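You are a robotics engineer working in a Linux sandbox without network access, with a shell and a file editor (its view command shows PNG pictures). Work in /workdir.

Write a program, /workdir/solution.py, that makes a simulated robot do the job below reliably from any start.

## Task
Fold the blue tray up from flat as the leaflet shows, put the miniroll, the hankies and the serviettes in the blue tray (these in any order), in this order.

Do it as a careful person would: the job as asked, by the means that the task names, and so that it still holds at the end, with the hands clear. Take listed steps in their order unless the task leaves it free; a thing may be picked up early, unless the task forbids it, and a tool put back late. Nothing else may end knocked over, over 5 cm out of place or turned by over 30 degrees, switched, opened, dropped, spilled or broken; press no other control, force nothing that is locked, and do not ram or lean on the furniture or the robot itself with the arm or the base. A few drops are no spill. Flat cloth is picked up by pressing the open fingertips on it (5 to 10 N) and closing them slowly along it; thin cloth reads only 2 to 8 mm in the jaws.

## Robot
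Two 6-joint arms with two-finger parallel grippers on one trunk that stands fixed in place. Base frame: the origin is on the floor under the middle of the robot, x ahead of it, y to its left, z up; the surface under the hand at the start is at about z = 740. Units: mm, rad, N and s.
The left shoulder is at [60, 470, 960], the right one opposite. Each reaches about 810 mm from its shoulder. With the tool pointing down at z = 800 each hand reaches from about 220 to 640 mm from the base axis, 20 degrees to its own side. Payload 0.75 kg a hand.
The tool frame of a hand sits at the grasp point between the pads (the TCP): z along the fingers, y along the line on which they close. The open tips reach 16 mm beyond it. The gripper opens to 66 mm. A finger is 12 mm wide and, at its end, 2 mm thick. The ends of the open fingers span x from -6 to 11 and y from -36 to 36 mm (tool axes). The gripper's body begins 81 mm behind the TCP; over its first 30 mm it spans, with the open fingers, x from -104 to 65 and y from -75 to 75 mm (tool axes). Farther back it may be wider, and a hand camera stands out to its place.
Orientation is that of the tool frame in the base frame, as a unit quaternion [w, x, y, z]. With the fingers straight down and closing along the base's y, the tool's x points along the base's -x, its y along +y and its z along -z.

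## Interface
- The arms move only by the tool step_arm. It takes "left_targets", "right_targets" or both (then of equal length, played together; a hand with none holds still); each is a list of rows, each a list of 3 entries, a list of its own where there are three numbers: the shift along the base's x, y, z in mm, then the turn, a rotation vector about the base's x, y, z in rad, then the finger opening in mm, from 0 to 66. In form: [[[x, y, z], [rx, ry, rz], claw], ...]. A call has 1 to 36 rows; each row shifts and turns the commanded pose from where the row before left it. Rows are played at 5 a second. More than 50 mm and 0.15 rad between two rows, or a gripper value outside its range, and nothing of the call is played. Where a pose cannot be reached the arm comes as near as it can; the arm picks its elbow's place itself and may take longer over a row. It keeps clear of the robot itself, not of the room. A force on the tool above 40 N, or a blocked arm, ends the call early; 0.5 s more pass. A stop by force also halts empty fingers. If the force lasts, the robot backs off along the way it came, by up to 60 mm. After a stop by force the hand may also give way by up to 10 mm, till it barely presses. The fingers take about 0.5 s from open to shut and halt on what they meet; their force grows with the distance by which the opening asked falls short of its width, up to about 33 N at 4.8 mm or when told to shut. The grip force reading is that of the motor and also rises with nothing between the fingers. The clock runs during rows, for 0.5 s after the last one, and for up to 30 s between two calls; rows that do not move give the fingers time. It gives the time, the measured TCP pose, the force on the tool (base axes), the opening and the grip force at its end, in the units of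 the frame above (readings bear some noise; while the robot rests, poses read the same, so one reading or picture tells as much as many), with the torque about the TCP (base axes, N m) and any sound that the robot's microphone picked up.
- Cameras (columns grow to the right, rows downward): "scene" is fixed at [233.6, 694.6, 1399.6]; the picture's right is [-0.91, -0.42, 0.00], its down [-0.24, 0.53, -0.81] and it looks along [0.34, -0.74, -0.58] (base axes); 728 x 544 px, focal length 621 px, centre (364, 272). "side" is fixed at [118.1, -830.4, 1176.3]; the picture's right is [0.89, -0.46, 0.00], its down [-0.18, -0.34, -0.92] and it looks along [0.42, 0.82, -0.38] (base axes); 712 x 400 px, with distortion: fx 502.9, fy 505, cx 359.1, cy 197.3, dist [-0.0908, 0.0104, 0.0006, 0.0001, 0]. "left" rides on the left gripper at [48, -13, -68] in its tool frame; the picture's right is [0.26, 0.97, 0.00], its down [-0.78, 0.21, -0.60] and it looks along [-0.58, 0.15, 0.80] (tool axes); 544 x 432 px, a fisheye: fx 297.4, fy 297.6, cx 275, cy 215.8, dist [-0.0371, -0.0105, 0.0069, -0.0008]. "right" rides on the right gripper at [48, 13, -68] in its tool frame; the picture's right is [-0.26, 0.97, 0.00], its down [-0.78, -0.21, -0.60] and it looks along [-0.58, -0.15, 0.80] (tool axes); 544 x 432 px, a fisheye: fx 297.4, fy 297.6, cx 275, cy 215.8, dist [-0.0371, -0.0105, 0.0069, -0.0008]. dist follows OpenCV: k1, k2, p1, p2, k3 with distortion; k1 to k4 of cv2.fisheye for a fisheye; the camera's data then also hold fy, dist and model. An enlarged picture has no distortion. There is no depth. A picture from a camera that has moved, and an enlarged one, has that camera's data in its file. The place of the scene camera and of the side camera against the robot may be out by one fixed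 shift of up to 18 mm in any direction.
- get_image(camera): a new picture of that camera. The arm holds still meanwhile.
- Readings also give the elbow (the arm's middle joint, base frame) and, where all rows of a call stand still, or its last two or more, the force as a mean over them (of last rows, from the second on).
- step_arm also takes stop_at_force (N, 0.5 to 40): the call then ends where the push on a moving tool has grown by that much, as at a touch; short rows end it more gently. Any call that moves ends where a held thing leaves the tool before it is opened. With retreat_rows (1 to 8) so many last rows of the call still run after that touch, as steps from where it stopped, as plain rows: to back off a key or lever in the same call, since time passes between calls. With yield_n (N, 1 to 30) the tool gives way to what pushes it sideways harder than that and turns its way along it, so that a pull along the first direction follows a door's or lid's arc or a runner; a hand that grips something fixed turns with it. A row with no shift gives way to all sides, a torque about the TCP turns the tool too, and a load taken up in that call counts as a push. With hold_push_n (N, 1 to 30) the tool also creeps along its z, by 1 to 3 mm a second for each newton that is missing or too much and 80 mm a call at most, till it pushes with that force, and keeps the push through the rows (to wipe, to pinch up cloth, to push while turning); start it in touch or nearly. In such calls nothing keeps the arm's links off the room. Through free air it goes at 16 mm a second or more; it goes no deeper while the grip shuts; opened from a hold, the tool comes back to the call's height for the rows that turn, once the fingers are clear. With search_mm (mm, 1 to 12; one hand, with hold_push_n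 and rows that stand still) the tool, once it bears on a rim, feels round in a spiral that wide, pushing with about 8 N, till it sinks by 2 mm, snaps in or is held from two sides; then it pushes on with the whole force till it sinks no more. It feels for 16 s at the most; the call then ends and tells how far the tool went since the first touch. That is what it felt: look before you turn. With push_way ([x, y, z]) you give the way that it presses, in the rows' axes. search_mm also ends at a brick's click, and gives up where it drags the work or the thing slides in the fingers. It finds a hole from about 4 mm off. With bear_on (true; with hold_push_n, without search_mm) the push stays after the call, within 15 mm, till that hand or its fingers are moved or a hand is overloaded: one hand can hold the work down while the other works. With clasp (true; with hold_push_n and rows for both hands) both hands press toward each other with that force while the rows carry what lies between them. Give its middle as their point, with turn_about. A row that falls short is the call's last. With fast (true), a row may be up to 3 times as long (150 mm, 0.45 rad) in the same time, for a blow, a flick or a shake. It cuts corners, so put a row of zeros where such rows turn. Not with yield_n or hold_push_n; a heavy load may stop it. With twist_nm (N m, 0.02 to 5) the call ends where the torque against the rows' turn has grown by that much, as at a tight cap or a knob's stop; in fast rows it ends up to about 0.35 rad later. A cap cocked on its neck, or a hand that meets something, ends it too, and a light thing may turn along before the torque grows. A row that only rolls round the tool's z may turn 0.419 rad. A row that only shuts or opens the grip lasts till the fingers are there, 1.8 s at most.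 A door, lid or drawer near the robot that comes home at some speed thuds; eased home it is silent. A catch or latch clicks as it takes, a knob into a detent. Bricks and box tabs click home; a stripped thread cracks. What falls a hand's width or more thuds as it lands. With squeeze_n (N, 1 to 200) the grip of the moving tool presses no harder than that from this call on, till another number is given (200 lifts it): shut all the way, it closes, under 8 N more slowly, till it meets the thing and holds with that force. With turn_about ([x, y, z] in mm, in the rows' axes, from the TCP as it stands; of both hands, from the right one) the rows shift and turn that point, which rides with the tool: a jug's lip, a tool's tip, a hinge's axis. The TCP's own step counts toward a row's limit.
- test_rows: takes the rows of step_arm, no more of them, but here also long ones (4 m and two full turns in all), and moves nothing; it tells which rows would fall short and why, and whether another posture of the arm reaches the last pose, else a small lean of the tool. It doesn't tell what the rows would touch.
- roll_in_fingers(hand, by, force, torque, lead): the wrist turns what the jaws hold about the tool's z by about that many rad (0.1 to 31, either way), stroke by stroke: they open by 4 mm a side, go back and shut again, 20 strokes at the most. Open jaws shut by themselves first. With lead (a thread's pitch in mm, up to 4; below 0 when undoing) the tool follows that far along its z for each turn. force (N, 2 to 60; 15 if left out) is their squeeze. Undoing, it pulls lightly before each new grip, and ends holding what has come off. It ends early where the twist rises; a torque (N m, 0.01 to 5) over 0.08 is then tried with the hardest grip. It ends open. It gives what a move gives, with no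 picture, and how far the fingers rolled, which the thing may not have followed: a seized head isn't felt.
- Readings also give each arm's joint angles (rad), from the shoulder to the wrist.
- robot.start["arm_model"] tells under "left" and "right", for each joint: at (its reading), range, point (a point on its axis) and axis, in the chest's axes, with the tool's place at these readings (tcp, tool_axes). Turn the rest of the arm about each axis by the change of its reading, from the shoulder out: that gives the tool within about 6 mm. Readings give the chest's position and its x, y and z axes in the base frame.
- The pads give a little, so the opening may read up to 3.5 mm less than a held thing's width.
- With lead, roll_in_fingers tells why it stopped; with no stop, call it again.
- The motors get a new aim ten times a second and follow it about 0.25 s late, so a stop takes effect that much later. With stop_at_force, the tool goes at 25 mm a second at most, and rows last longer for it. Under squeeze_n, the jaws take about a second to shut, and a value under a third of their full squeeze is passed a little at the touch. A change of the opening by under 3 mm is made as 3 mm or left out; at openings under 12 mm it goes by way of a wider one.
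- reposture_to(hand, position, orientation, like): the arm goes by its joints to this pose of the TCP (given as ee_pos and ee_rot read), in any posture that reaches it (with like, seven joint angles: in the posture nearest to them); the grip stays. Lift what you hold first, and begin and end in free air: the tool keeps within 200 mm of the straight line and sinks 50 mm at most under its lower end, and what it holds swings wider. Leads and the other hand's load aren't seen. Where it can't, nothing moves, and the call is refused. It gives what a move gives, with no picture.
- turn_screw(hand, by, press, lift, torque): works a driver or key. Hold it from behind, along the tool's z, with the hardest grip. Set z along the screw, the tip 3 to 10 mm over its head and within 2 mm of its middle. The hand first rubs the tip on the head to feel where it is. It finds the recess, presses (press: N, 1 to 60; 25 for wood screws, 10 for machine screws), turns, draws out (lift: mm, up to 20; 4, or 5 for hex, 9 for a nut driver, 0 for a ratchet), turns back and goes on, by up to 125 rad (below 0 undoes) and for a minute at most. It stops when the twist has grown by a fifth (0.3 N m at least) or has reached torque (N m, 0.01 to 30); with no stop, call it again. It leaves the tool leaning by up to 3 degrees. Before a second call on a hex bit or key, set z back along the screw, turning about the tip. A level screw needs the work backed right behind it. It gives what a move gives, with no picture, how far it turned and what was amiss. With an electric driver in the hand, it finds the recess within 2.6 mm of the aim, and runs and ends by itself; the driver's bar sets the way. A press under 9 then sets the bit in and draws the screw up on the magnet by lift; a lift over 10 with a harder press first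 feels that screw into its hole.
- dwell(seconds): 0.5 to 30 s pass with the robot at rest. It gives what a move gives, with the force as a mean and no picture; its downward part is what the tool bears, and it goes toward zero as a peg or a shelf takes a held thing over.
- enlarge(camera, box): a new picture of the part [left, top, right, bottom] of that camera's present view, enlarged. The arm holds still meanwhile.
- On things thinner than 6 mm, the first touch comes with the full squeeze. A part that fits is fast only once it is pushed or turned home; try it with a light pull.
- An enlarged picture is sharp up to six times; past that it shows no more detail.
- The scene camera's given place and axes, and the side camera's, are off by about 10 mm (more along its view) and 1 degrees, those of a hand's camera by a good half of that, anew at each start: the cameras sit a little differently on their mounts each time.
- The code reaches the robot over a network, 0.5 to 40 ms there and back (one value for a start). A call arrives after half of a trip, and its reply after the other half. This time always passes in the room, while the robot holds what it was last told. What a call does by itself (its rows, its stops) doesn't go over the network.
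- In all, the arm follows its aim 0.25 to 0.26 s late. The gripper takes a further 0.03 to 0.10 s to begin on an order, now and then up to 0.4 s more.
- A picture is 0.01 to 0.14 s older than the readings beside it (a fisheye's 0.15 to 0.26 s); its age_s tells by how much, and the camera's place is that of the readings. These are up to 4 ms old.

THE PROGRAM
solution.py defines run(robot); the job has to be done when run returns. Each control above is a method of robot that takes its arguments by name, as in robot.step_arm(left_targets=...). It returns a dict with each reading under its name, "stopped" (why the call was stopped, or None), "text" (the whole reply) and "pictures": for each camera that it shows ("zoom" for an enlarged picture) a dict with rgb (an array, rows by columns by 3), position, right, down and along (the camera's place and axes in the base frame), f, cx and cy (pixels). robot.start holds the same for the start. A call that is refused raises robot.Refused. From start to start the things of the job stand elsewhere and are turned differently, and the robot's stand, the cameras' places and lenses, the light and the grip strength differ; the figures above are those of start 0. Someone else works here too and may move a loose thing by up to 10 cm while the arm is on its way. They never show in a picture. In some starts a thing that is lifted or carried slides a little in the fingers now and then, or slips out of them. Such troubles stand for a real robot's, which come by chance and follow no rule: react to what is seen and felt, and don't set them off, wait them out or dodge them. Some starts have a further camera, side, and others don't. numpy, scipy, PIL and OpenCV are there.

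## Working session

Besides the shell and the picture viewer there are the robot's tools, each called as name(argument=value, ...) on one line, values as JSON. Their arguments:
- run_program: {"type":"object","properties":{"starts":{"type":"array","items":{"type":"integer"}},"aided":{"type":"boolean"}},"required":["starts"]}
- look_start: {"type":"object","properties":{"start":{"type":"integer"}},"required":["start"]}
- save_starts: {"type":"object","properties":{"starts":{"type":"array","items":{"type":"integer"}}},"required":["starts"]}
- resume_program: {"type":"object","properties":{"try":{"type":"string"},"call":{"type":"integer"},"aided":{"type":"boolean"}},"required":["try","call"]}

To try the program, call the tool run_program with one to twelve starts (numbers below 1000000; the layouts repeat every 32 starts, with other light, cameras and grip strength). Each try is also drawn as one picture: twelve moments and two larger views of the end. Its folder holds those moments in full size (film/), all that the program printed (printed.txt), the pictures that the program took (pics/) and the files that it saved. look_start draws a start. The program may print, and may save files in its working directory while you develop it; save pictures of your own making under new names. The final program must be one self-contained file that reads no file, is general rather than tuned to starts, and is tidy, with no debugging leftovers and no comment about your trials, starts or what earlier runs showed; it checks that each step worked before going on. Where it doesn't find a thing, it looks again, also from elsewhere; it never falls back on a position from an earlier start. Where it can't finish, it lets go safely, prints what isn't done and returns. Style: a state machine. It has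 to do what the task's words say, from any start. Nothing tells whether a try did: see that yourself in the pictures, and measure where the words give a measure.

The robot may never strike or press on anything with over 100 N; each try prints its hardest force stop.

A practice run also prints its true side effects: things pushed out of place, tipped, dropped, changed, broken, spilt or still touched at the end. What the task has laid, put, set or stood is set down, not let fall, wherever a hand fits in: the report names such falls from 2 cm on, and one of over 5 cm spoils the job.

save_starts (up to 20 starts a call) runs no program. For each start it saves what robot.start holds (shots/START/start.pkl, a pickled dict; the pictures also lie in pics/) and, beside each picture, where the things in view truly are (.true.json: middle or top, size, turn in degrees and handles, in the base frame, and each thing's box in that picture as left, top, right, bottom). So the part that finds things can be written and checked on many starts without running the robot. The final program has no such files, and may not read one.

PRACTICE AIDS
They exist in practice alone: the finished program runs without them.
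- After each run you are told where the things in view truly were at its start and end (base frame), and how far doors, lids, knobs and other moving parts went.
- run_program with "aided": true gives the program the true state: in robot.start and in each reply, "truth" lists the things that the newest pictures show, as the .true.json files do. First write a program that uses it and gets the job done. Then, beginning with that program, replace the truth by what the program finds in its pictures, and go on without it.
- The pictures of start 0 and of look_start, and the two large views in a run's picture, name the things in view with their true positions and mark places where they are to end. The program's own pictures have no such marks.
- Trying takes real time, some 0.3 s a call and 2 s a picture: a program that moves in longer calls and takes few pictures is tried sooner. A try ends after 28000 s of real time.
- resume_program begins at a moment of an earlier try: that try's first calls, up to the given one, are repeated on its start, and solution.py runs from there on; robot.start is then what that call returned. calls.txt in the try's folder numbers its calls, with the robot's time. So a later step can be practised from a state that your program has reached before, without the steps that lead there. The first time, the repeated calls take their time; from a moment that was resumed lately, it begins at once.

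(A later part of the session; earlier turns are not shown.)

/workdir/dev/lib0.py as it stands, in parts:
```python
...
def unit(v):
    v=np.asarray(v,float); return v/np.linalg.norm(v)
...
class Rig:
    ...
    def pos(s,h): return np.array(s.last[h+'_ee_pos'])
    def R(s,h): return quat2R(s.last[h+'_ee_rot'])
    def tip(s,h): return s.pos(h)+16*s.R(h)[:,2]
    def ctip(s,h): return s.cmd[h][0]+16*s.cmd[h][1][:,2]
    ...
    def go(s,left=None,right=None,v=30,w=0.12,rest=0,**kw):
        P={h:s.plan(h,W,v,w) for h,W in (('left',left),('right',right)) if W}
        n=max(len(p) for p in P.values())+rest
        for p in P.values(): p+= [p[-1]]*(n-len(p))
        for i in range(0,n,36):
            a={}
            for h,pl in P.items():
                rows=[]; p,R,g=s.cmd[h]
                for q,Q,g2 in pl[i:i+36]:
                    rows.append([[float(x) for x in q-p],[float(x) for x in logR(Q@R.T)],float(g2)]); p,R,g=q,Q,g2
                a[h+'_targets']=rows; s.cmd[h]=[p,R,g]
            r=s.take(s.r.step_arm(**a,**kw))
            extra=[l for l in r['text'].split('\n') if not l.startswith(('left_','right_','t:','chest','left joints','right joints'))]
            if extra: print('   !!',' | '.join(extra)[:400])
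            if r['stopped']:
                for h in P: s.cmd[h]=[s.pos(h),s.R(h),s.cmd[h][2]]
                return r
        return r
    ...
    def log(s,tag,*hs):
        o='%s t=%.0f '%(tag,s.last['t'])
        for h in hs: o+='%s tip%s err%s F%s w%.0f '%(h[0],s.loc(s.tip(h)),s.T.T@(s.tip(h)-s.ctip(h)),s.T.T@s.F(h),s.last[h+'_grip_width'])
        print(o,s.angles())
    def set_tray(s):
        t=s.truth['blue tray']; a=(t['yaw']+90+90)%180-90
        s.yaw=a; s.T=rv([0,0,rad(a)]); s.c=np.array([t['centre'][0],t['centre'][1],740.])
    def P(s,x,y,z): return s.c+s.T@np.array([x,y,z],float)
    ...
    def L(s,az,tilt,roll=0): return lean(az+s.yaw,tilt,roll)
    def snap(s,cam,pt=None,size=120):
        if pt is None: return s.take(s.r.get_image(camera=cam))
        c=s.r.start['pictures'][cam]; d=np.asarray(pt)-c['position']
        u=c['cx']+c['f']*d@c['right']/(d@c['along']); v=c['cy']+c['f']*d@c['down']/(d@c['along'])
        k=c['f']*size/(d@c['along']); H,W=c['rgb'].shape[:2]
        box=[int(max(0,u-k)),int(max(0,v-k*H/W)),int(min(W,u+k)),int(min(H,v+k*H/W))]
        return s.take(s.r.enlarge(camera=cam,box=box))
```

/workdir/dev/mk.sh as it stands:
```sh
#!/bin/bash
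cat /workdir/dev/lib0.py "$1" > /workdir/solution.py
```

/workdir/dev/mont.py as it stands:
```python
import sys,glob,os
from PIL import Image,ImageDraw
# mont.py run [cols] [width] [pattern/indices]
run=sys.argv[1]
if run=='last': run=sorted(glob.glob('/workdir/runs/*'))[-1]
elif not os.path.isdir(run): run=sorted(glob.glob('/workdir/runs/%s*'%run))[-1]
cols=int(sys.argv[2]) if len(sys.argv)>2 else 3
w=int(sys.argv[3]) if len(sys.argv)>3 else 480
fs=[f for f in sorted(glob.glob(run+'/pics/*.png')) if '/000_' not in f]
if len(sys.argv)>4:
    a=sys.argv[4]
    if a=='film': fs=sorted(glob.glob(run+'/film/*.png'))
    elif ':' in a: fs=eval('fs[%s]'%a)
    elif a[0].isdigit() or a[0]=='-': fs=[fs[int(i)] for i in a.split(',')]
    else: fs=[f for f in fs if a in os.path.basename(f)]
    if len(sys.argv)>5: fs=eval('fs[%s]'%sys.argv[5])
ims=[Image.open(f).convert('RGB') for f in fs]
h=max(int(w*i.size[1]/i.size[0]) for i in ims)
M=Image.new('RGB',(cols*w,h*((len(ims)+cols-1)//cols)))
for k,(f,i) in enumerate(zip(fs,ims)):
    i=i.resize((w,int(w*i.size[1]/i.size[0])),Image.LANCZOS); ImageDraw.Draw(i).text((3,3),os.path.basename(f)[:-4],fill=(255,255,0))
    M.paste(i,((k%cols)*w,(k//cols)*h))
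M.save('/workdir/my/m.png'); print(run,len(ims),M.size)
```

View /workdir/my/m.png

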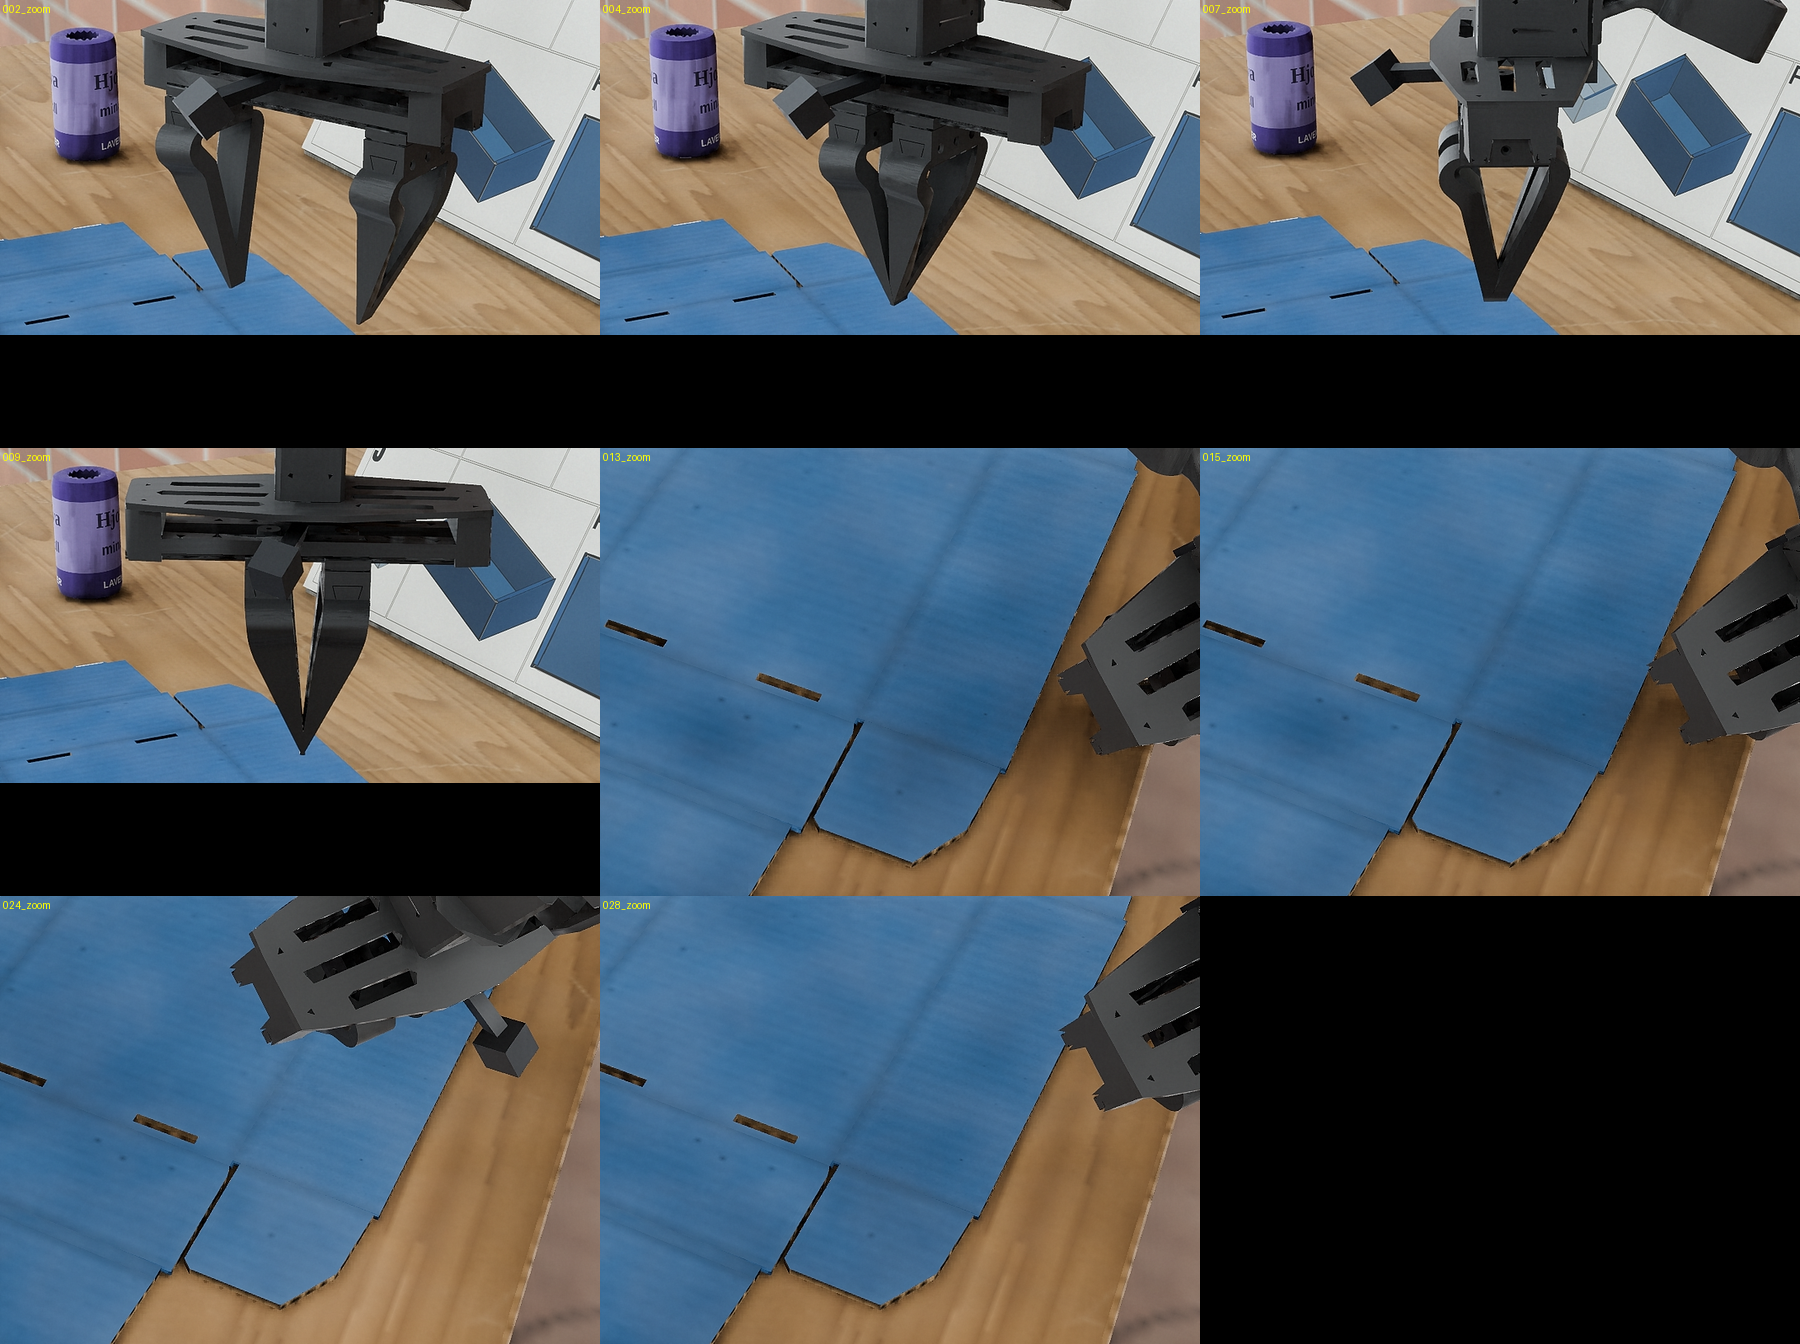

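```bash
cd /workdir; cat >> dev/lib0.py <<'E'
    def resync(s,h): s.cmd[h]=[s.pos(h),s.R(h),s.cmd[h][2]]
    def touch(s,h,d=(0,0,-1),dist=40,f=4,v=4):
        r=s.go(**{h:[(s.ctip(h)+unit(d)*dist,)]},v=v,stop_at_force=f); return r['stopped']
    def bear(s,h,f=8,n=8):
        r=s.go(**{h:[(None,)]},rest=n-1,hold_push_n=f,push_way=[0,0,-1],bear_on=True); return r
E
sed -i "s/'left joints','right joints'))\]/'left joints','right joints','stops so far')) and 'changed by as much' not in l]/" dev/lib0.py
cat > dev/e2.py <<'E'
def run(robot):
    g=Rig(robot); g.set_tray(); P=g.P; L=g.L
    g.go(right=[(P(0,-40,90),L(55,35),0),(P(0,-40,25),)],left=[(P(-145,30,90),L(-20,35,90),0),(P(-145,30,25),)])
    g.log('above','left','right')
    g.touch('right'); g.log('touch','right')
    g.bear('right'); g.log('bear','right')
    g.touch('left'); g.log('touch','left')
    g.touch('left',g.T@[1,0,0],30,f=5); g.log('edge','left','right')
    g.snap('side',g.tip('left'),80); g.snap('left')
    for i in range(5):
        g.go(left=[(g.ctip('left')+[0,0,8],)],v=2,hold_push_n=3,push_way=list(g.T@[1,0,0])); g.log('lift','left')
        if i in(1,4): g.snap('side',g.tip('left'),80)
    g.log('end','left','right')
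E
dev/mk.sh dev/e2.py
```

```text
(no output)
```

run_program(starts=[0], aided=true)

```text
start 0: the program ran to its end; ended at 18 s after 14 calls; force stops 0; side effects: smp tray is still touched; picture: runs/006_start0/film.png
truly, at the start (base frame, mm): blue tray middle [428.0, -38.0, 741.0], turned -92.0 degrees; miniroll middle [532.0, 359.0, 789.0], turned -37.0 degrees; blue tray inside top [432.0, -38.0, 743.0], turned -92.0 degrees; hankies middle [681.0, -271.0, 753.0], turned 89.0 degrees; serviettes middle [589.0, -413.0, 758.0], turned 93.0 degrees; blue tray left front ear middle [338.0, 101.0, 741.0], turned to 0.0 degrees (shut 90.0, open 0.0); blue tray right wall top middle [421.0, -212.0, 741.0], turned to 0.0 degrees (shut 90.0, open 0.0); blue tray right front ear middle [326.0, -168.0, 741.0], turned to 0.0 degrees (shut 90.0, open 0.0); blue tray right outer wall middle [422.0, -177.0, 741.0], turned to 0.0 degrees (shut 90.0, open 0.0); blue tray left wall top middle [436.0, 137.0, 741.0], turned to 0.0 degrees (shut 90.0, open 0.0); blue tray right inner wall middle [419.0, -247.0, 741.0], turned to 0.0 degrees (shut 90.0, open 0.0); blue tray left outer wall middle [434.0, 102.0, 741.0], turned to 0.0 degrees (shut 90.0, open 0.0); blue tray left inner wall middle [437.0, 171.0, 741.0], turned to 0.0 degrees (shut 90.0, open 0.0); blue tray front wall middle [330.0, -33.0, 741.0], turned to 0.0 degrees (shut 90.0, open 0.0); blue tray right back ear middle [519.0, -176.0, 741.0], turned to 0.0 degrees (shut 90.0, open 0.0); blue tray left back ear middle [531.0, 93.0, 741.0], turned to 0.0 degrees (shut 90.0, open 0.0)
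truly, at the end (base frame, mm): blue tray middle [430.0, -36.0, 741.0], turned -92.0 degrees; miniroll middle [532.0, 359.0, 789.0], turned -37.0 degrees; blue tray inside top [434.0, -36.0, 743.0], turned -92.0 degrees; hankies middle [681.0, -271.0, 753.0], turned 89.0 degrees; serviettes middle [589.0, -413.0, 758.0], turned 93.0 degrees; blue tray right outer wall middle [424.0, -175.0, 741.0], turned to 0.0 degrees (shut 90.0, open 0.0); blue tray front wall middle [332.0, -31.0, 742.0], turned to 0.0 degrees (shut 90.0, open 0.0); blue tray back wall middle [529.0, -40.0, 742.0], turned to 0.0 degrees (shut 90.0, open 0.0); blue tray right front ear middle [328.0, -166.0, 742.0], turned to 0.0 degrees (shut 90.0, open 0.0); blue tray right wall top middle [423.0, -210.0, 742.0], turned to -0.0 degrees (shut 90.0, open 0.0); blue tray right back ear middle [521.0, -174.0, 742.0], turned to 0.0 degrees (shut 90.0, open 0.0); blue tray left front ear middle [340.0, 103.0, 742.0], turned to 0.0 degrees (shut 90.0, open 0.0); blue tray left outer wall middle [436.0, 104.0, 741.0], turned to 0.0 degrees (shut 90.0, open 0.0); blue tray right inner wall middle [421.0, -245.0, 742.0], turned to -0.0 degrees (shut 90.0, open 0.0); blue tray left wall top middle [438.0, 139.0, 742.0], turned to -0.0 degrees (shut 90.0, open 0.0); blue tray left back ear middle [533.0, 95.0, 742.0], turned to -0.0 degrees (shut 90.0, open 0.0)
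truly, parts that move: blue tray left front ear turns from 90 (shut) to 0 (open) degrees: 0 at the start, 0 to 0 on the way, 0 at the end; blue tray right wall top turns from 90 (shut) to 0 (open) degrees: 0 at the start, 0 to 0 on the way, -0 at the end; blue tray right front ear turns from 90 (shut) to 0 (open) degrees: 0 at the start, 0 to 0 on the way, 0 at the end; blue tray right outer wall turns from 90 (shut) to 0 (open) degrees: 0 at the start, 0 to 0 on the way, 0 at the end; blue tray left wall top turns from 90 (shut) to 0 (open) degrees: 0 at the start, 0 to 0 on the way, -0 at the end; blue tray right inner wall turns from 90 (shut) to 0 (open) degrees: 0 at the start, 0 to 0 on the way, -0 at the end; blue tray left outer wall turns from 90 (shut) to 0 (open) degrees: 0 at the start, 0 to 0 on the way, 0 at the end; blue tray left inner wall turns from 90 (shut) to 0 (open) degrees: 0 at the start, 0 to 0 on the way, 0 at the end
   !! left hand out of reach, approached as far as the arm can: row 19 (row 19: the arm would meet the robot's body; short by 11.0 mm and 0.0 rad)
above t=4 l tip[-142.9   31.3   61.5] err[ 2.1  1.3 36.5] F[ 0.9 -1.8  2.4] w0 r tip[ -1.  -40.1  28.5] err[-1.  -0.1  3.5] F[ 1.2 -0.8  1.9] w0   | [428.0, -38.0, 741.0] -92.0 t0
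touch t=6 r tip[ -2.1 -40.9   8.2] err[0. 0. 0.] F[-0.2  2.4  1.5] w0   | [429.0, -37.0, 741.0] -92.0 t0
bear t=8 r tip[ -0.7 -39.3   7.8] err[ 1.4  1.6 -0.4] F[-5.4 -4.8 11.1] w0   | [430.0, -36.0, 741.0] -92.0 t0
   !! left hand out of reach, approached as far as the arm can: row 3 (row 3: the arm would meet the robot's body; short by 3.0 mm and 0.0 rad)
touch t=10 l tip[-142.4   31.5   58.2] err[ 2.6  1.5 73.2] F[-0.2  1.8  2.9] w0   | [430.0, -36.0, 741.0] -92.0 t0
edge t=12 l tip[-115.3   31.9   56.1] err[-0.3  1.9 71.1] F[-2.4  6.5  2.3] w0 r tip[ -0.3 -38.8   7.8] err[ 1.8  2.1 -0.4] F[-4.  -3.8 11.1] w0   | [430.0, -36.0, 741.0] -92.0 t0
lift t=13 l tip[-105.5   32.6   59.6] err[ 9.5  2.6 66.6] F[-2.2  4.3 -0.1] w0   | [430.0, -36.0, 741.0] -92.0 t0
lift t=14 l tip[-94.7  31.7  66. ] err[20.3  1.7 65. ] F[-1.7  4.2 -1. ] w0   | [430.0, -36.0, 741.0] -92.0 t0
lift t=16 l tip[-83.5  32.3  72.1] err[31.5  2.3 63.1] F[-1.7  4.3 -2.1] w0   | [430.0, -36.0, 741.0] -92.0 t0
lift t=17 l tip[-71.9  32.6  79.2] err[43.1  2.6 62.2] F[-1.2  2.7 -1.9] w0   | [430.0, -36.0, 741.0] -92.0 t0
lift t=18 l tip[-60.5  32.1  86.9] err[54.5  2.1 61.9] F[-1.5  5.2 -1.4] w0   | [430.0, -36.0, 741.0] -92.0 t0
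end t=18 l tip[-60.5  32.1  86.9] err[54.5  2.1 61.9] F[-1.5  5.2 -1.4] w0 r tip[ -0.2 -38.8   7.8] err[ 1.9  2.1 -0.5] F[-5.4 -3.1 11.6] w0   | [430.0, -36.0, 741.0] -92.0 t0
```

```bash
cd /workdir; python3 dev/mont.py last 2 500
```

```text
/workdir/runs/006_start0 4 (1000, 794)
```

View /workdir/my/m.png

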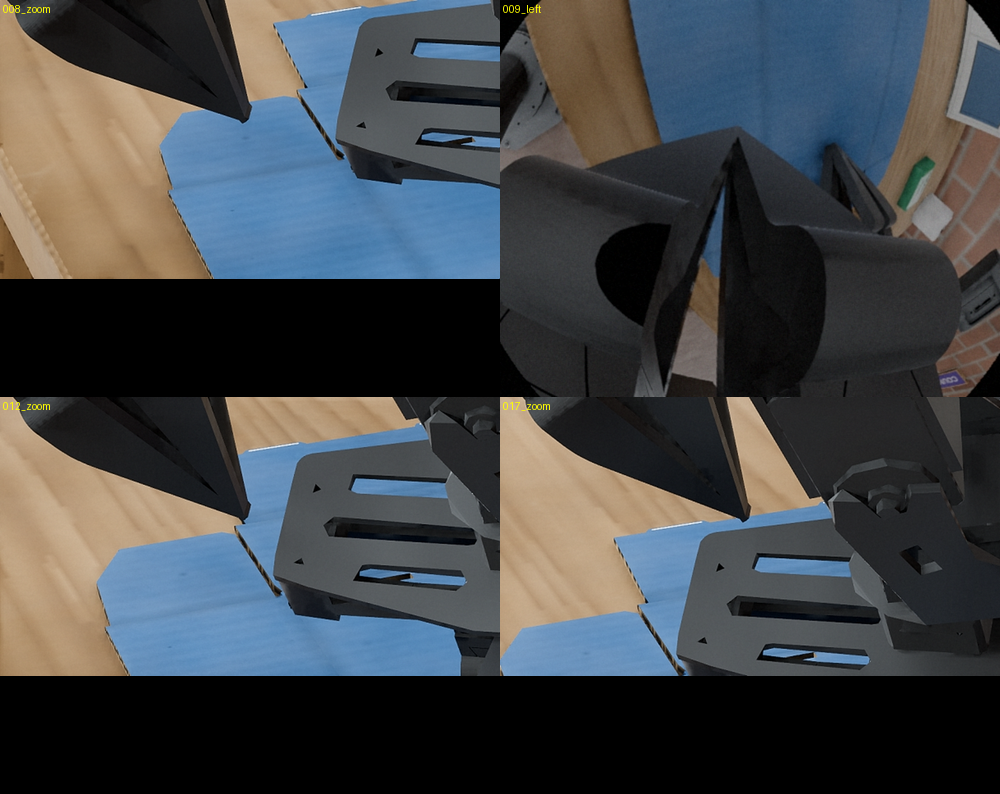

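```bash
cd /workdir; cat > dev/geo.py <<'E'
import numpy as np, cv2, pickle, json, glob
def project(c,P):
    d=np.asarray(P,float)-c['position']
    x,y,z=d@c['right'],d@c['down'],d@c['along']
    f=c['f']; fy=c.get('fy',f); m=c.get('model')
    if m=='fisheye':
        r=np.hypot(x,y); th=np.arctan2(r,z); k=c['dist']; t2=th*th
        s=th*(1+t2*(k[0]+t2*(k[1]+t2*(k[2]+t2*k[3]))))/np.maximum(r,1e-9)
        a,b=x*s,y*s
    else:
        z=np.where(z>1,z,np.nan); a,b=x/z,y/z
        if m=='radial':
            k1,k2,p1,p2,k3=c['dist']; r2=a*a+b*b; g=1+r2*(k1+r2*(k2+r2*k3))
            a,b=a*g+2*p1*a*b+p2*(r2+2*a*a),b*g+p1*(r2+2*b*b)+2*p2*a*b
    return np.stack([c['cx']+f*a,c['cy']+fy*b],-1)
def ortho(c,z,x0,x1,y0,y1,s=1.):
    # up = +x, left = +y
    X,Y=np.meshgrid(np.arange(x1,x0,-s),np.arange(y1,y0,-s),indexing='ij')
    uv=np.nan_to_num(project(c,np.stack([X,Y,np.full_like(X,z)],-1)),nan=-9).astype(np.float32)
    return cv2.remap(np.ascontiguousarray(c['rgb']),uv[...,0],uv[...,1],cv2.INTER_LINEAR)
def start(s): return pickle.load(open(f'/workdir/shots/{s}/start.pkl','rb'))
def truth(s):
    T={}
    for f in glob.glob(f'/workdir/shots/{s}/pics/*.true.json'):
        for t in json.load(open(f))['things']: T[t['name']]=t
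    return T
def loadpic(f):
    c=json.load(open(f[:-4]+'.json'))
    for k in ('position','right','down','along'): c[k]=np.array(c[k])
    c['rgb']=cv2.imread(f)[...,::-1].copy(); return c
E
python3 - <<'E'
import sys; sys.path.insert(0,'dev')
from geo import *
from PIL import Image
out=[]
for s in (25,10,28,5):
    c=start(s)['pictures']['scene']
    im=ortho(c,833.,-300,300,-700,700,2.)
    for x in range(-300,300,100): cv2.line(im,(0,int((300-x)/2)),(700,int((300-x)/2)),(255,255,0) if x else (255,0,0),1)
    for y in (-470,0,470): cv2.circle(im,(int((700-y)/2),120),3,(0,255,0))
    out.append(im)
Image.fromarray(np.vstack([np.hstack(out[:2]),np.hstack(out[2:])])).save('my/a.png')
out=[]
for s in range(32):
    p=start(s)['pictures']
    im=ortho(p['side'],741.,100,900,-650,550,3.4)
    for x in range(200,900,100): cv2.line(im,(0,int((900-x)/3.4)),(10,int((900-x)/3.4)),(255,255,0),1)
    cv2.putText(im,str(s),(15,15),0,.5,(255,255,255))
    out.append(im)
Image.fromarray(np.vstack([np.hstack(out[i*5:i*5+5]) for i in range(6)])).save('my/b.png')
E
```

```text
(no output)
```

View /workdir/my/a.png

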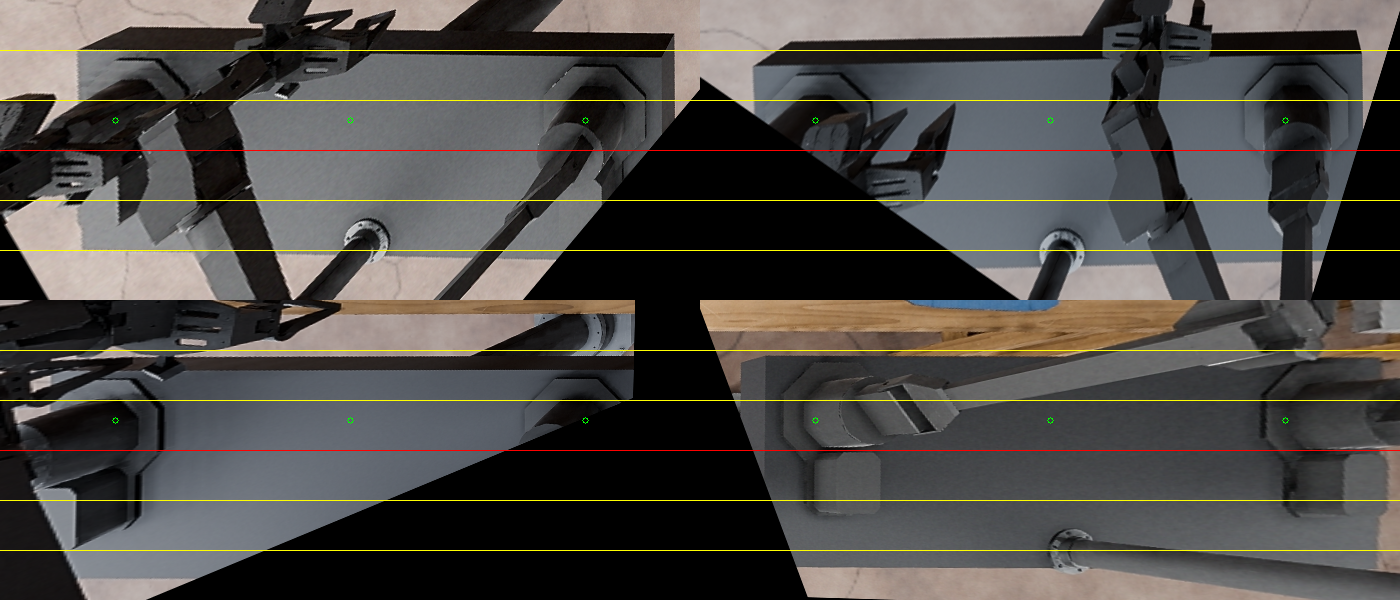

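View /workdir/my/b.png

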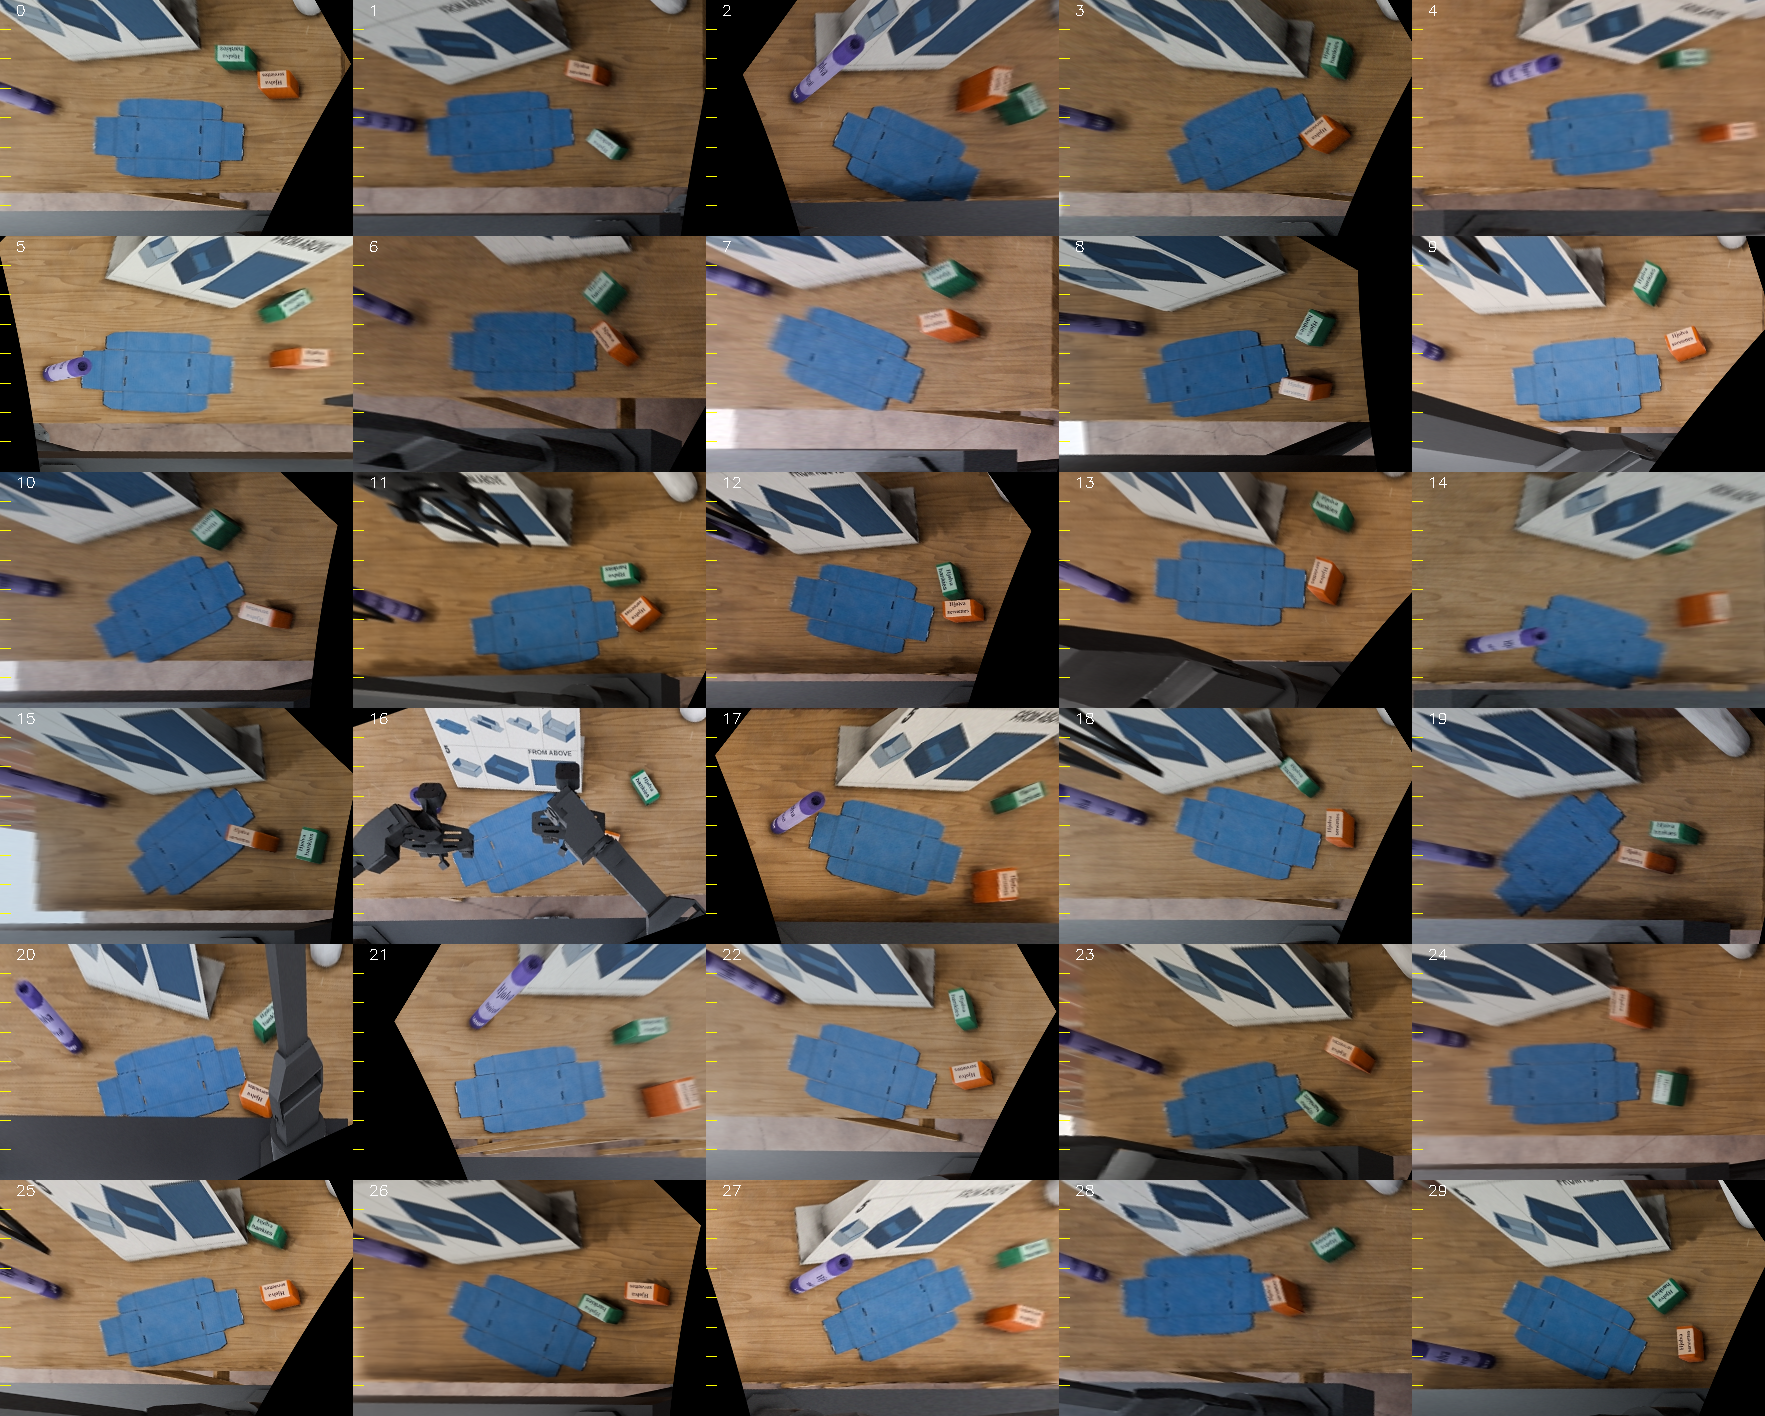

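```bash
cd /workdir; cat > dev/e2.py <<'E'
def run(robot):
    g=Rig(robot); g.set_tray(); P=g.P; L=g.L
    g.go(right=[(P(10,-30,90),L(45,40),0),(P(10,-30,25),)],left=[(P(-145,50,90),L(0,12,90),0),(P(-145,50,25),)])
    g.log('above','left','right')
    g.touch('right'); g.log('touch','right')
    g.bear('right'); g.log('bear','right')
    g.touch('left'); g.log('touch','left')
    g.touch('left',g.T@[1,0,0],30,f=5); g.log('edge','left','right')
    g.snap('side',g.tip('left'),60); g.snap('left')
    for i in range(5):
        g.go(left=[(g.ctip('left')+[0,0,8],)],v=2,hold_push_n=3,push_way=list(g.T@[1,0,0])); g.log('lift','left')
        if i in(1,4): g.snap('side',g.tip('left'),80)
    g.log('end','left','right')
E
dev/mk.sh dev/e2.py
```

```text
(no output)
```

run_program(starts=[0], aided=true)

```text
start 0: the program ran to its end; ended at 17 s after 14 calls; force stops 0; side effects: smp tray is still touched; picture: runs/007_start0/film.png
truly, at the start (base frame, mm): blue tray middle [428.0, -38.0, 741.0], turned -92.0 degrees; miniroll middle [532.0, 359.0, 789.0], turned -37.0 degrees; blue tray inside top [432.0, -38.0, 743.0], turned -92.0 degrees; hankies middle [681.0, -271.0, 753.0], turned 89.0 degrees; serviettes middle [589.0, -413.0, 758.0], turned 93.0 degrees; blue tray left front ear middle [338.0, 101.0, 741.0], turned to 0.0 degrees (shut 90.0, open 0.0); blue tray right wall top middle [421.0, -212.0, 741.0], turned to 0.0 degrees (shut 90.0, open 0.0); blue tray right front ear middle [326.0, -168.0, 741.0], turned to 0.0 degrees (shut 90.0, open 0.0); blue tray right outer wall middle [422.0, -177.0, 741.0], turned to 0.0 degrees (shut 90.0, open 0.0); blue tray left wall top middle [436.0, 137.0, 741.0], turned to 0.0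 degrees (shut 90.0, open 0.0); blue tray right inner wall middle [419.0, -247.0, 741.0], turned to 0.0 degrees (shut 90.0, open 0.0); blue tray left outer wall middle [434.0, 102.0, 741.0], turned to 0.0 degrees (shut 90.0, open 0.0); blue tray left inner wall middle [437.0, 171.0, 741.0], turned to 0.0 degrees (shut 90.0, open 0.0); blue tray front wall middle [330.0, -33.0, 741.0], turned to 0.0 degrees (shut 90.0, open 0.0); blue tray right back ear middle [519.0, -176.0, 741.0], turned to 0.0 degrees (shut 90.0, open 0.0); blue tray left back ear middle [531.0, 93.0, 741.0], turned to 0.0 degrees (shut 90.0, open 0.0)
truly, at the end (base frame, mm): blue tray middle [432.0, -33.0, 741.0], turned -92.0 degrees; miniroll middle [532.0, 359.0, 789.0], turned -37.0 degrees; blue tray inside top [436.0, -34.0, 743.0], turned -92.0 degrees; hankies middle [681.0, -271.0, 753.0], turned 89.0 degrees; serviettes middle [589.0, -413.0, 758.0], turned 93.0 degrees; blue tray front wall middle [334.0, -29.0, 742.0], turned to 0.0 degrees (shut 90.0, open 0.0); blue tray back wall middle [530.0, -38.0, 742.0], turned to 0.0 degrees (shut 90.0, open 0.0); blue tray right outer wall middle [426.0, -173.0, 742.0], turned to 0.0 degrees (shut 90.0, open 0.0); blue tray left front ear middle [341.0, 105.0, 742.0], turned to -0.0 degrees (shut 90.0, open 0.0); blue tray right back ear middle [523.0, -172.0, 742.0], turned to 0.0 degrees (shut 90.0, open 0.0); blue tray right wall top middle [425.0, -208.0, 742.0], turned to -0.0 degrees (shut 90.0, open 0.0); blue tray right front ear middle [330.0, -164.0, 742.0], turned to 0.0 degrees (shut 90.0, open 0.0); blue tray left outer wall middle [438.0, 106.0, 741.0], turned to 0.0 degrees (shut 90.0, open 0.0); blue tray right inner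 wall middle [423.0, -242.0, 742.0], turned to -0.0 degrees (shut 90.0, open 0.0); blue tray left wall top middle [439.0, 141.0, 742.0], turned to -0.0 degrees (shut 90.0, open 0.0); blue tray left back ear middle [534.0, 97.0, 742.0], turned to 0.0 degrees (shut 90.0, open 0.0)
truly, parts that move: blue tray left front ear turns from 90 (shut) to 0 (open) degrees: 0 at the start, 0 to 0 on the way, -0 at the end; blue tray right wall top turns from 90 (shut) to 0 (open) degrees: 0 at the start, 0 to 0 on the way, -0 at the end; blue tray right front ear turns from 90 (shut) to 0 (open) degrees: 0 at the start, 0 to 0 on the way, 0 at the end; blue tray right outer wall turns from 90 (shut) to 0 (open) degrees: 0 at the start, 0 to 0 on the way, 0 at the end; blue tray left wall top turns from 90 (shut) to 0 (open) degrees: 0 at the start, 0 to 0 on the way, -0 at the end; blue tray right inner wall turns from 90 (shut) to 0 (open) degrees: 0 at the start, 0 to 0 on the way, -0 at the end; blue tray left outer wall turns from 90 (shut) to 0 (open) degrees: 0 at the start, 0 to 0 on the way, 0 at the end; blue tray left inner wall turns from 90 (shut) to 0 (open) degrees: 0 at the start, 0 to 0 on the way, 0 at the end
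above t=5 l tip[-145.8   50.4   27.3] err[-0.8  0.4  2.3] F[ 1.3 -2.   2.2] w0 r tip[ 10.7 -31.2  27.8] err[ 0.7 -1.2  2.8] F[ 0.7 -1.8  1.4] w0   | [428.0, -38.0, 741.0] -92.0 t0
touch t=6 r tip[  7.9 -34.4  10.6] err[0. 0. 0.] F[ 2.9  2.1 -3.7] w0   | [428.0, -38.0, 741.0] -92.0 t0
bear t=8 r tip[ 11.1 -30.9   5.9] err[ 3.2  3.5 -4.7] F[-4.  -4.2 10.6] w0   | [431.0, -34.0, 741.0] -92.0 t0
touch t=10 l tip[-146.4   51.7   20.7] err[0. 0. 0.] F[-0.2  1.7 -1.8] w0   | [431.0, -34.0, 741.0] -92.0 t0
edge t=11 l tip[-140.8   50.1   24.2] err[0. 0. 0.] F[ 2.7 -4.6 -0.4] w0 r tip[ 11.4 -30.6   5.8] err[ 3.5  3.8 -4.7] F[-3.8 -4.1 11. ] w0   | [432.0, -34.0, 741.0] -92.0 t0
lift t=12 l tip[-133.1   52.3   29.1] err[ 7.8  2.2 -3.1] F[-2.4  3.6 -1.1] w0   | [432.0, -34.0, 741.0] -92.0 t0
lift t=14 l tip[-122.    52.2   36.8] err[18.8  2.1 -3.4] F[-2.3  3.7 -2. ] w0   | [432.0, -34.0, 741.0] -92.0 t0
lift t=15 l tip[-110.5   51.1   46.3] err[30.3  1.  -1.9] F[-2.9  5.6 -0.6] w0   | [432.0, -34.0, 741.0] -92.0 t0
lift t=16 l tip[-98.9  51.6  55.3] err[42.   1.5 -0.9] F[-3.7  6.8  0.4] w0   | [432.0, -33.0, 741.0] -92.0 t0
lift t=18 l tip[-87.6  49.9  66.3] err[53.3 -0.2  2.1] F[-4.7  9.8  1.2] w0   | [432.0, -33.0, 741.0] -92.0 t0
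end t=18 l tip[-87.6  49.9  66.3] err[53.3 -0.2  2.1] F[-4.7  9.8  1.2] w0 r tip[ 11.6 -30.2   5.7] err[ 3.8  4.2 -4.8] F[-3.7 -3.8 10.8] w0   | [432.0, -33.0, 741.0] -92.0 t0
```

```bash
cd /workdir; python3 dev/mont.py last 2 500
```

```text
/workdir/runs/007_start0 4 (1000, 794)
```

View /workdir/my/m.png

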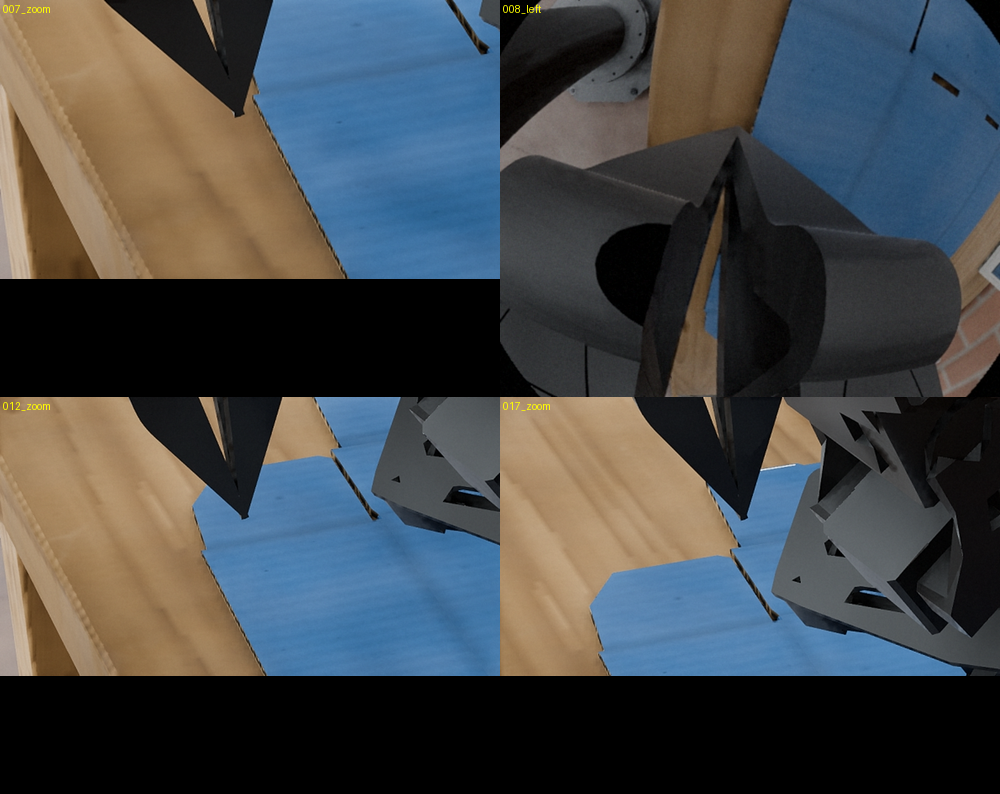

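```bash
cd /workdir; cat > dev/e3.py <<'E'
import pickle
def run(robot):
    g=Rig(robot); g.set_tray(); P=g.P; L=g.L
    D=[]
    def rec(tag):
        D.append(dict(tag=tag,cmd={h:[c.copy() if hasattr(c,'copy') else c for c in g.cmd[h]] for h in g.cmd},r={k:v for k,v in g.last.items() if k not in('pictures','truth','text')}))
    g.go(right=[(P(0,-140,110),L(45,30),0)],left=[(P(-40,170,110),L(-50,20,0),0)]); rec('s')
    rs=np.random.RandomState(0)
    for ax in range(3):
        e=np.eye(3)[ax]
        for step,v,n in ((30,30,1),(-30,30,1),(30,3,1),(-30,3,1),(3,3,6),(-3,3,6),(20,1,1),(-20,1,1)):
            for i in range(n):
                g.go(right=[(g.ctip('right')+e*step,)],left=[(g.ctip('left')+e*step,)],v=v); rec('ax%d %d %d'%(ax,step,v))
            if n==1 and v==30:
                g.go(right=[(None,)],left=[(None,)],rest=4); rec('rest')
                g.go(right=[(g.ctip('right')+[0,.01,0],)],left=[(g.ctip('left')+[0,.01,0],)]); rec('tiny1')
                g.go(right=[(g.ctip('right')+[0,.01*i,0],) for i in range(1,7)],left=[(g.ctip('left')+[0,.01*i,0],) for i in range(1,7)]); rec('tiny6')
    pickle.dump((D,robot.start['arm_model']),open('id.pkl','wb'))
E
dev/mk.sh dev/e3.py
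cat > dev/kin.py <<'E'
import numpy as np
from scipy.spatial.transform import Rotation as Rot
J6=[0,1,3,4,5,6]
def rv(v): return Rot.from_rotvec(v).as_matrix()
class Kin:
    def __init__(s,m):
        s.at=np.array(m['at'])[J6]; s.pt=np.array(m['point'])[J6]+[0,0,960]; s.ax=np.array(m['axis'])[J6]
        s.ax/=np.linalg.norm(s.ax,axis=1)[:,None]
        s.tcp=np.array(m['tcp'])+[0,0,960]; u,_,vt=np.linalg.svd(np.array(m['tool_axes']).T); s.R0=u@vt
        s.rng=np.array(m['range'])[J6]
    def fk(s,q):
        R=np.eye(3); t=np.zeros(3); P=[];A=[]
        for i in range(6):
            P.append(R@s.pt[i]+t); A.append(R@s.ax[i])
            Ri=rv(s.ax[i]*(q[i]-s.at[i])); t=t+R@(s.pt[i]-Ri@s.pt[i]); R=R@Ri
        p=R@s.tcp+t; P=np.array(P);A=np.array(A)
        return p,R@s.R0,np.r_[np.cross(A,p-P).T,A.T]
    def ik(s,p,R,q):
        q=np.array(q,float)
        for _ in range(30):
            a,B,J=s.fk(q); e=np.r_[p-a,Rot.from_matrix(R@B.T).as_rotvec()]
            d=np.linalg.solve(J,e); q+=d*min(1,.3/max(abs(d).max(),1e-9))
            if abs(d).max()<1e-6: break
        return q
E
```

```text
(no output)
```

run_program(starts=[0], aided=true)

```text
start 0: the program ran to its end; ended at 99 s after 73 calls; force stops 0; side effects: none; picture: runs/008_start0/film.png
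truly, at the start (base frame, mm): blue tray middle [428.0, -38.0, 741.0], turned -92.0 degrees; miniroll middle [532.0, 359.0, 789.0], turned -37.0 degrees; blue tray inside top [432.0, -38.0, 743.0], turned -92.0 degrees; hankies middle [681.0, -271.0, 753.0], turned 89.0 degrees; serviettes middle [589.0, -413.0, 758.0], turned 93.0 degrees; blue tray left front ear middle [338.0, 101.0, 741.0], turned to 0.0 degrees (shut 90.0, open 0.0); blue tray right wall top middle [421.0, -212.0, 741.0], turned to 0.0 degrees (shut 90.0, open 0.0); blue tray right front ear middle [326.0, -168.0, 741.0], turned to 0.0 degrees (shut 90.0, open 0.0); blue tray right outer wall middle [422.0, -177.0, 741.0], turned to 0.0 degrees (shut 90.0, open 0.0); blue tray left wall top middle [436.0, 137.0, 741.0], turned to 0.0 degrees (shut 90.0, open 0.0); blue tray right inner wall middle [419.0, -247.0, 741.0], turned to 0.0 degrees (shut 90.0, open 0.0); blue tray left outer wall middle [434.0, 102.0, 741.0], turned to 0.0 degrees (shut 90.0, open 0.0); blue tray left inner wall middle [437.0, 171.0, 741.0], turned to 0.0 degrees (shut 90.0, open 0.0); blue tray front wall middle [330.0, -33.0, 741.0], turned to 0.0 degrees (shut 90.0, open 0.0); blue tray right back ear middle [519.0, -176.0, 741.0], turned to 0.0 degrees (shut 90.0, open 0.0); blue tray left back ear middle [531.0, 93.0, 741.0], turned to 0.0 degrees (shut 90.0, open 0.0)
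truly, at the end (base frame, mm): blue tray middle [428.0, -38.0, 741.0], turned -92.0 degrees; miniroll middle [532.0, 359.0, 789.0], turned -37.0 degrees; blue tray inside top [432.0, -38.0, 743.0], turned -92.0 degrees; hankies middle [681.0, -271.0, 753.0], turned 89.0 degrees; serviettes middle [589.0, -413.0, 758.0], turned 93.0 degrees; blue tray right outer wall middle [422.0, -177.0, 741.0], turned to 0.0 degrees (shut 90.0, open 0.0); blue tray right wall top middle [421.0, -212.0, 741.0], turned to 0.0 degrees (shut 90.0, open 0.0); blue tray left wall top middle [436.0, 137.0, 741.0], turned to 0.0 degrees (shut 90.0, open 0.0); blue tray right inner wall middle [419.0, -247.0, 741.0], turned to 0.0 degrees (shut 90.0, open 0.0); blue tray left inner wall middle [437.0, 171.0, 741.0], turned to 0.0 degrees (shut 90.0, open 0.0); blue tray left outer wall middle [434.0, 102.0, 741.0], turned to 0.0 degrees (shut 90.0, open 0.0); blue tray left front ear middle [338.0, 101.0, 741.0], turned to 0.0 degrees (shut 90.0, open 0.0); blue tray right front ear middle [326.0, -168.0, 741.0], turned to 0.0 degrees (shut 90.0, open 0.0); blue tray right back ear middle [519.0, -176.0, 741.0], turned to 0.0 degrees (shut 90.0, open 0.0); blue tray left back ear middle [531.0, 93.0, 741.0], turned to 0.0 degrees (shut 90.0, open 0.0); blue tray front wall middle [330.0, -33.0, 741.0], turned to 0.0 degrees (shut 90.0, open 0.0)
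truly, parts that move: blue tray left front ear turns from 90 (shut) to 0 (open) degrees: 0 at the start, 0 to 0 on the way, 0 at the end; blue tray right wall top turns from 90 (shut) to 0 (open) degrees: 0 at the start, 0 to 0 on the way, 0 at the end; blue tray right front ear turns from 90 (shut) to 0 (open) degrees: 0 at the start, 0 to 0 on the way, 0 at the end; blue tray right outer wall turns from 90 (shut) to 0 (open) degrees: 0 at the start, 0 to 0 on the way, 0 at the end; blue tray left wall top turns from 90 (shut) to 0 (open) degrees: 0 at the start, 0 to 0 on the way, 0 at the end; blue tray right inner wall turns from 90 (shut) to 0 (open) degrees: 0 at the start, 0 to 0 on the way, 0 at the end; blue tray left outer wall turns from 90 (shut) to 0 (open) degrees: 0 at the start, 0 to 0 on the way, 0 at the end; blue tray left inner wall turns from 90 (shut) to 0 (open) degrees: 0 at the start, 0 to 0 on the way, 0 at the end
```

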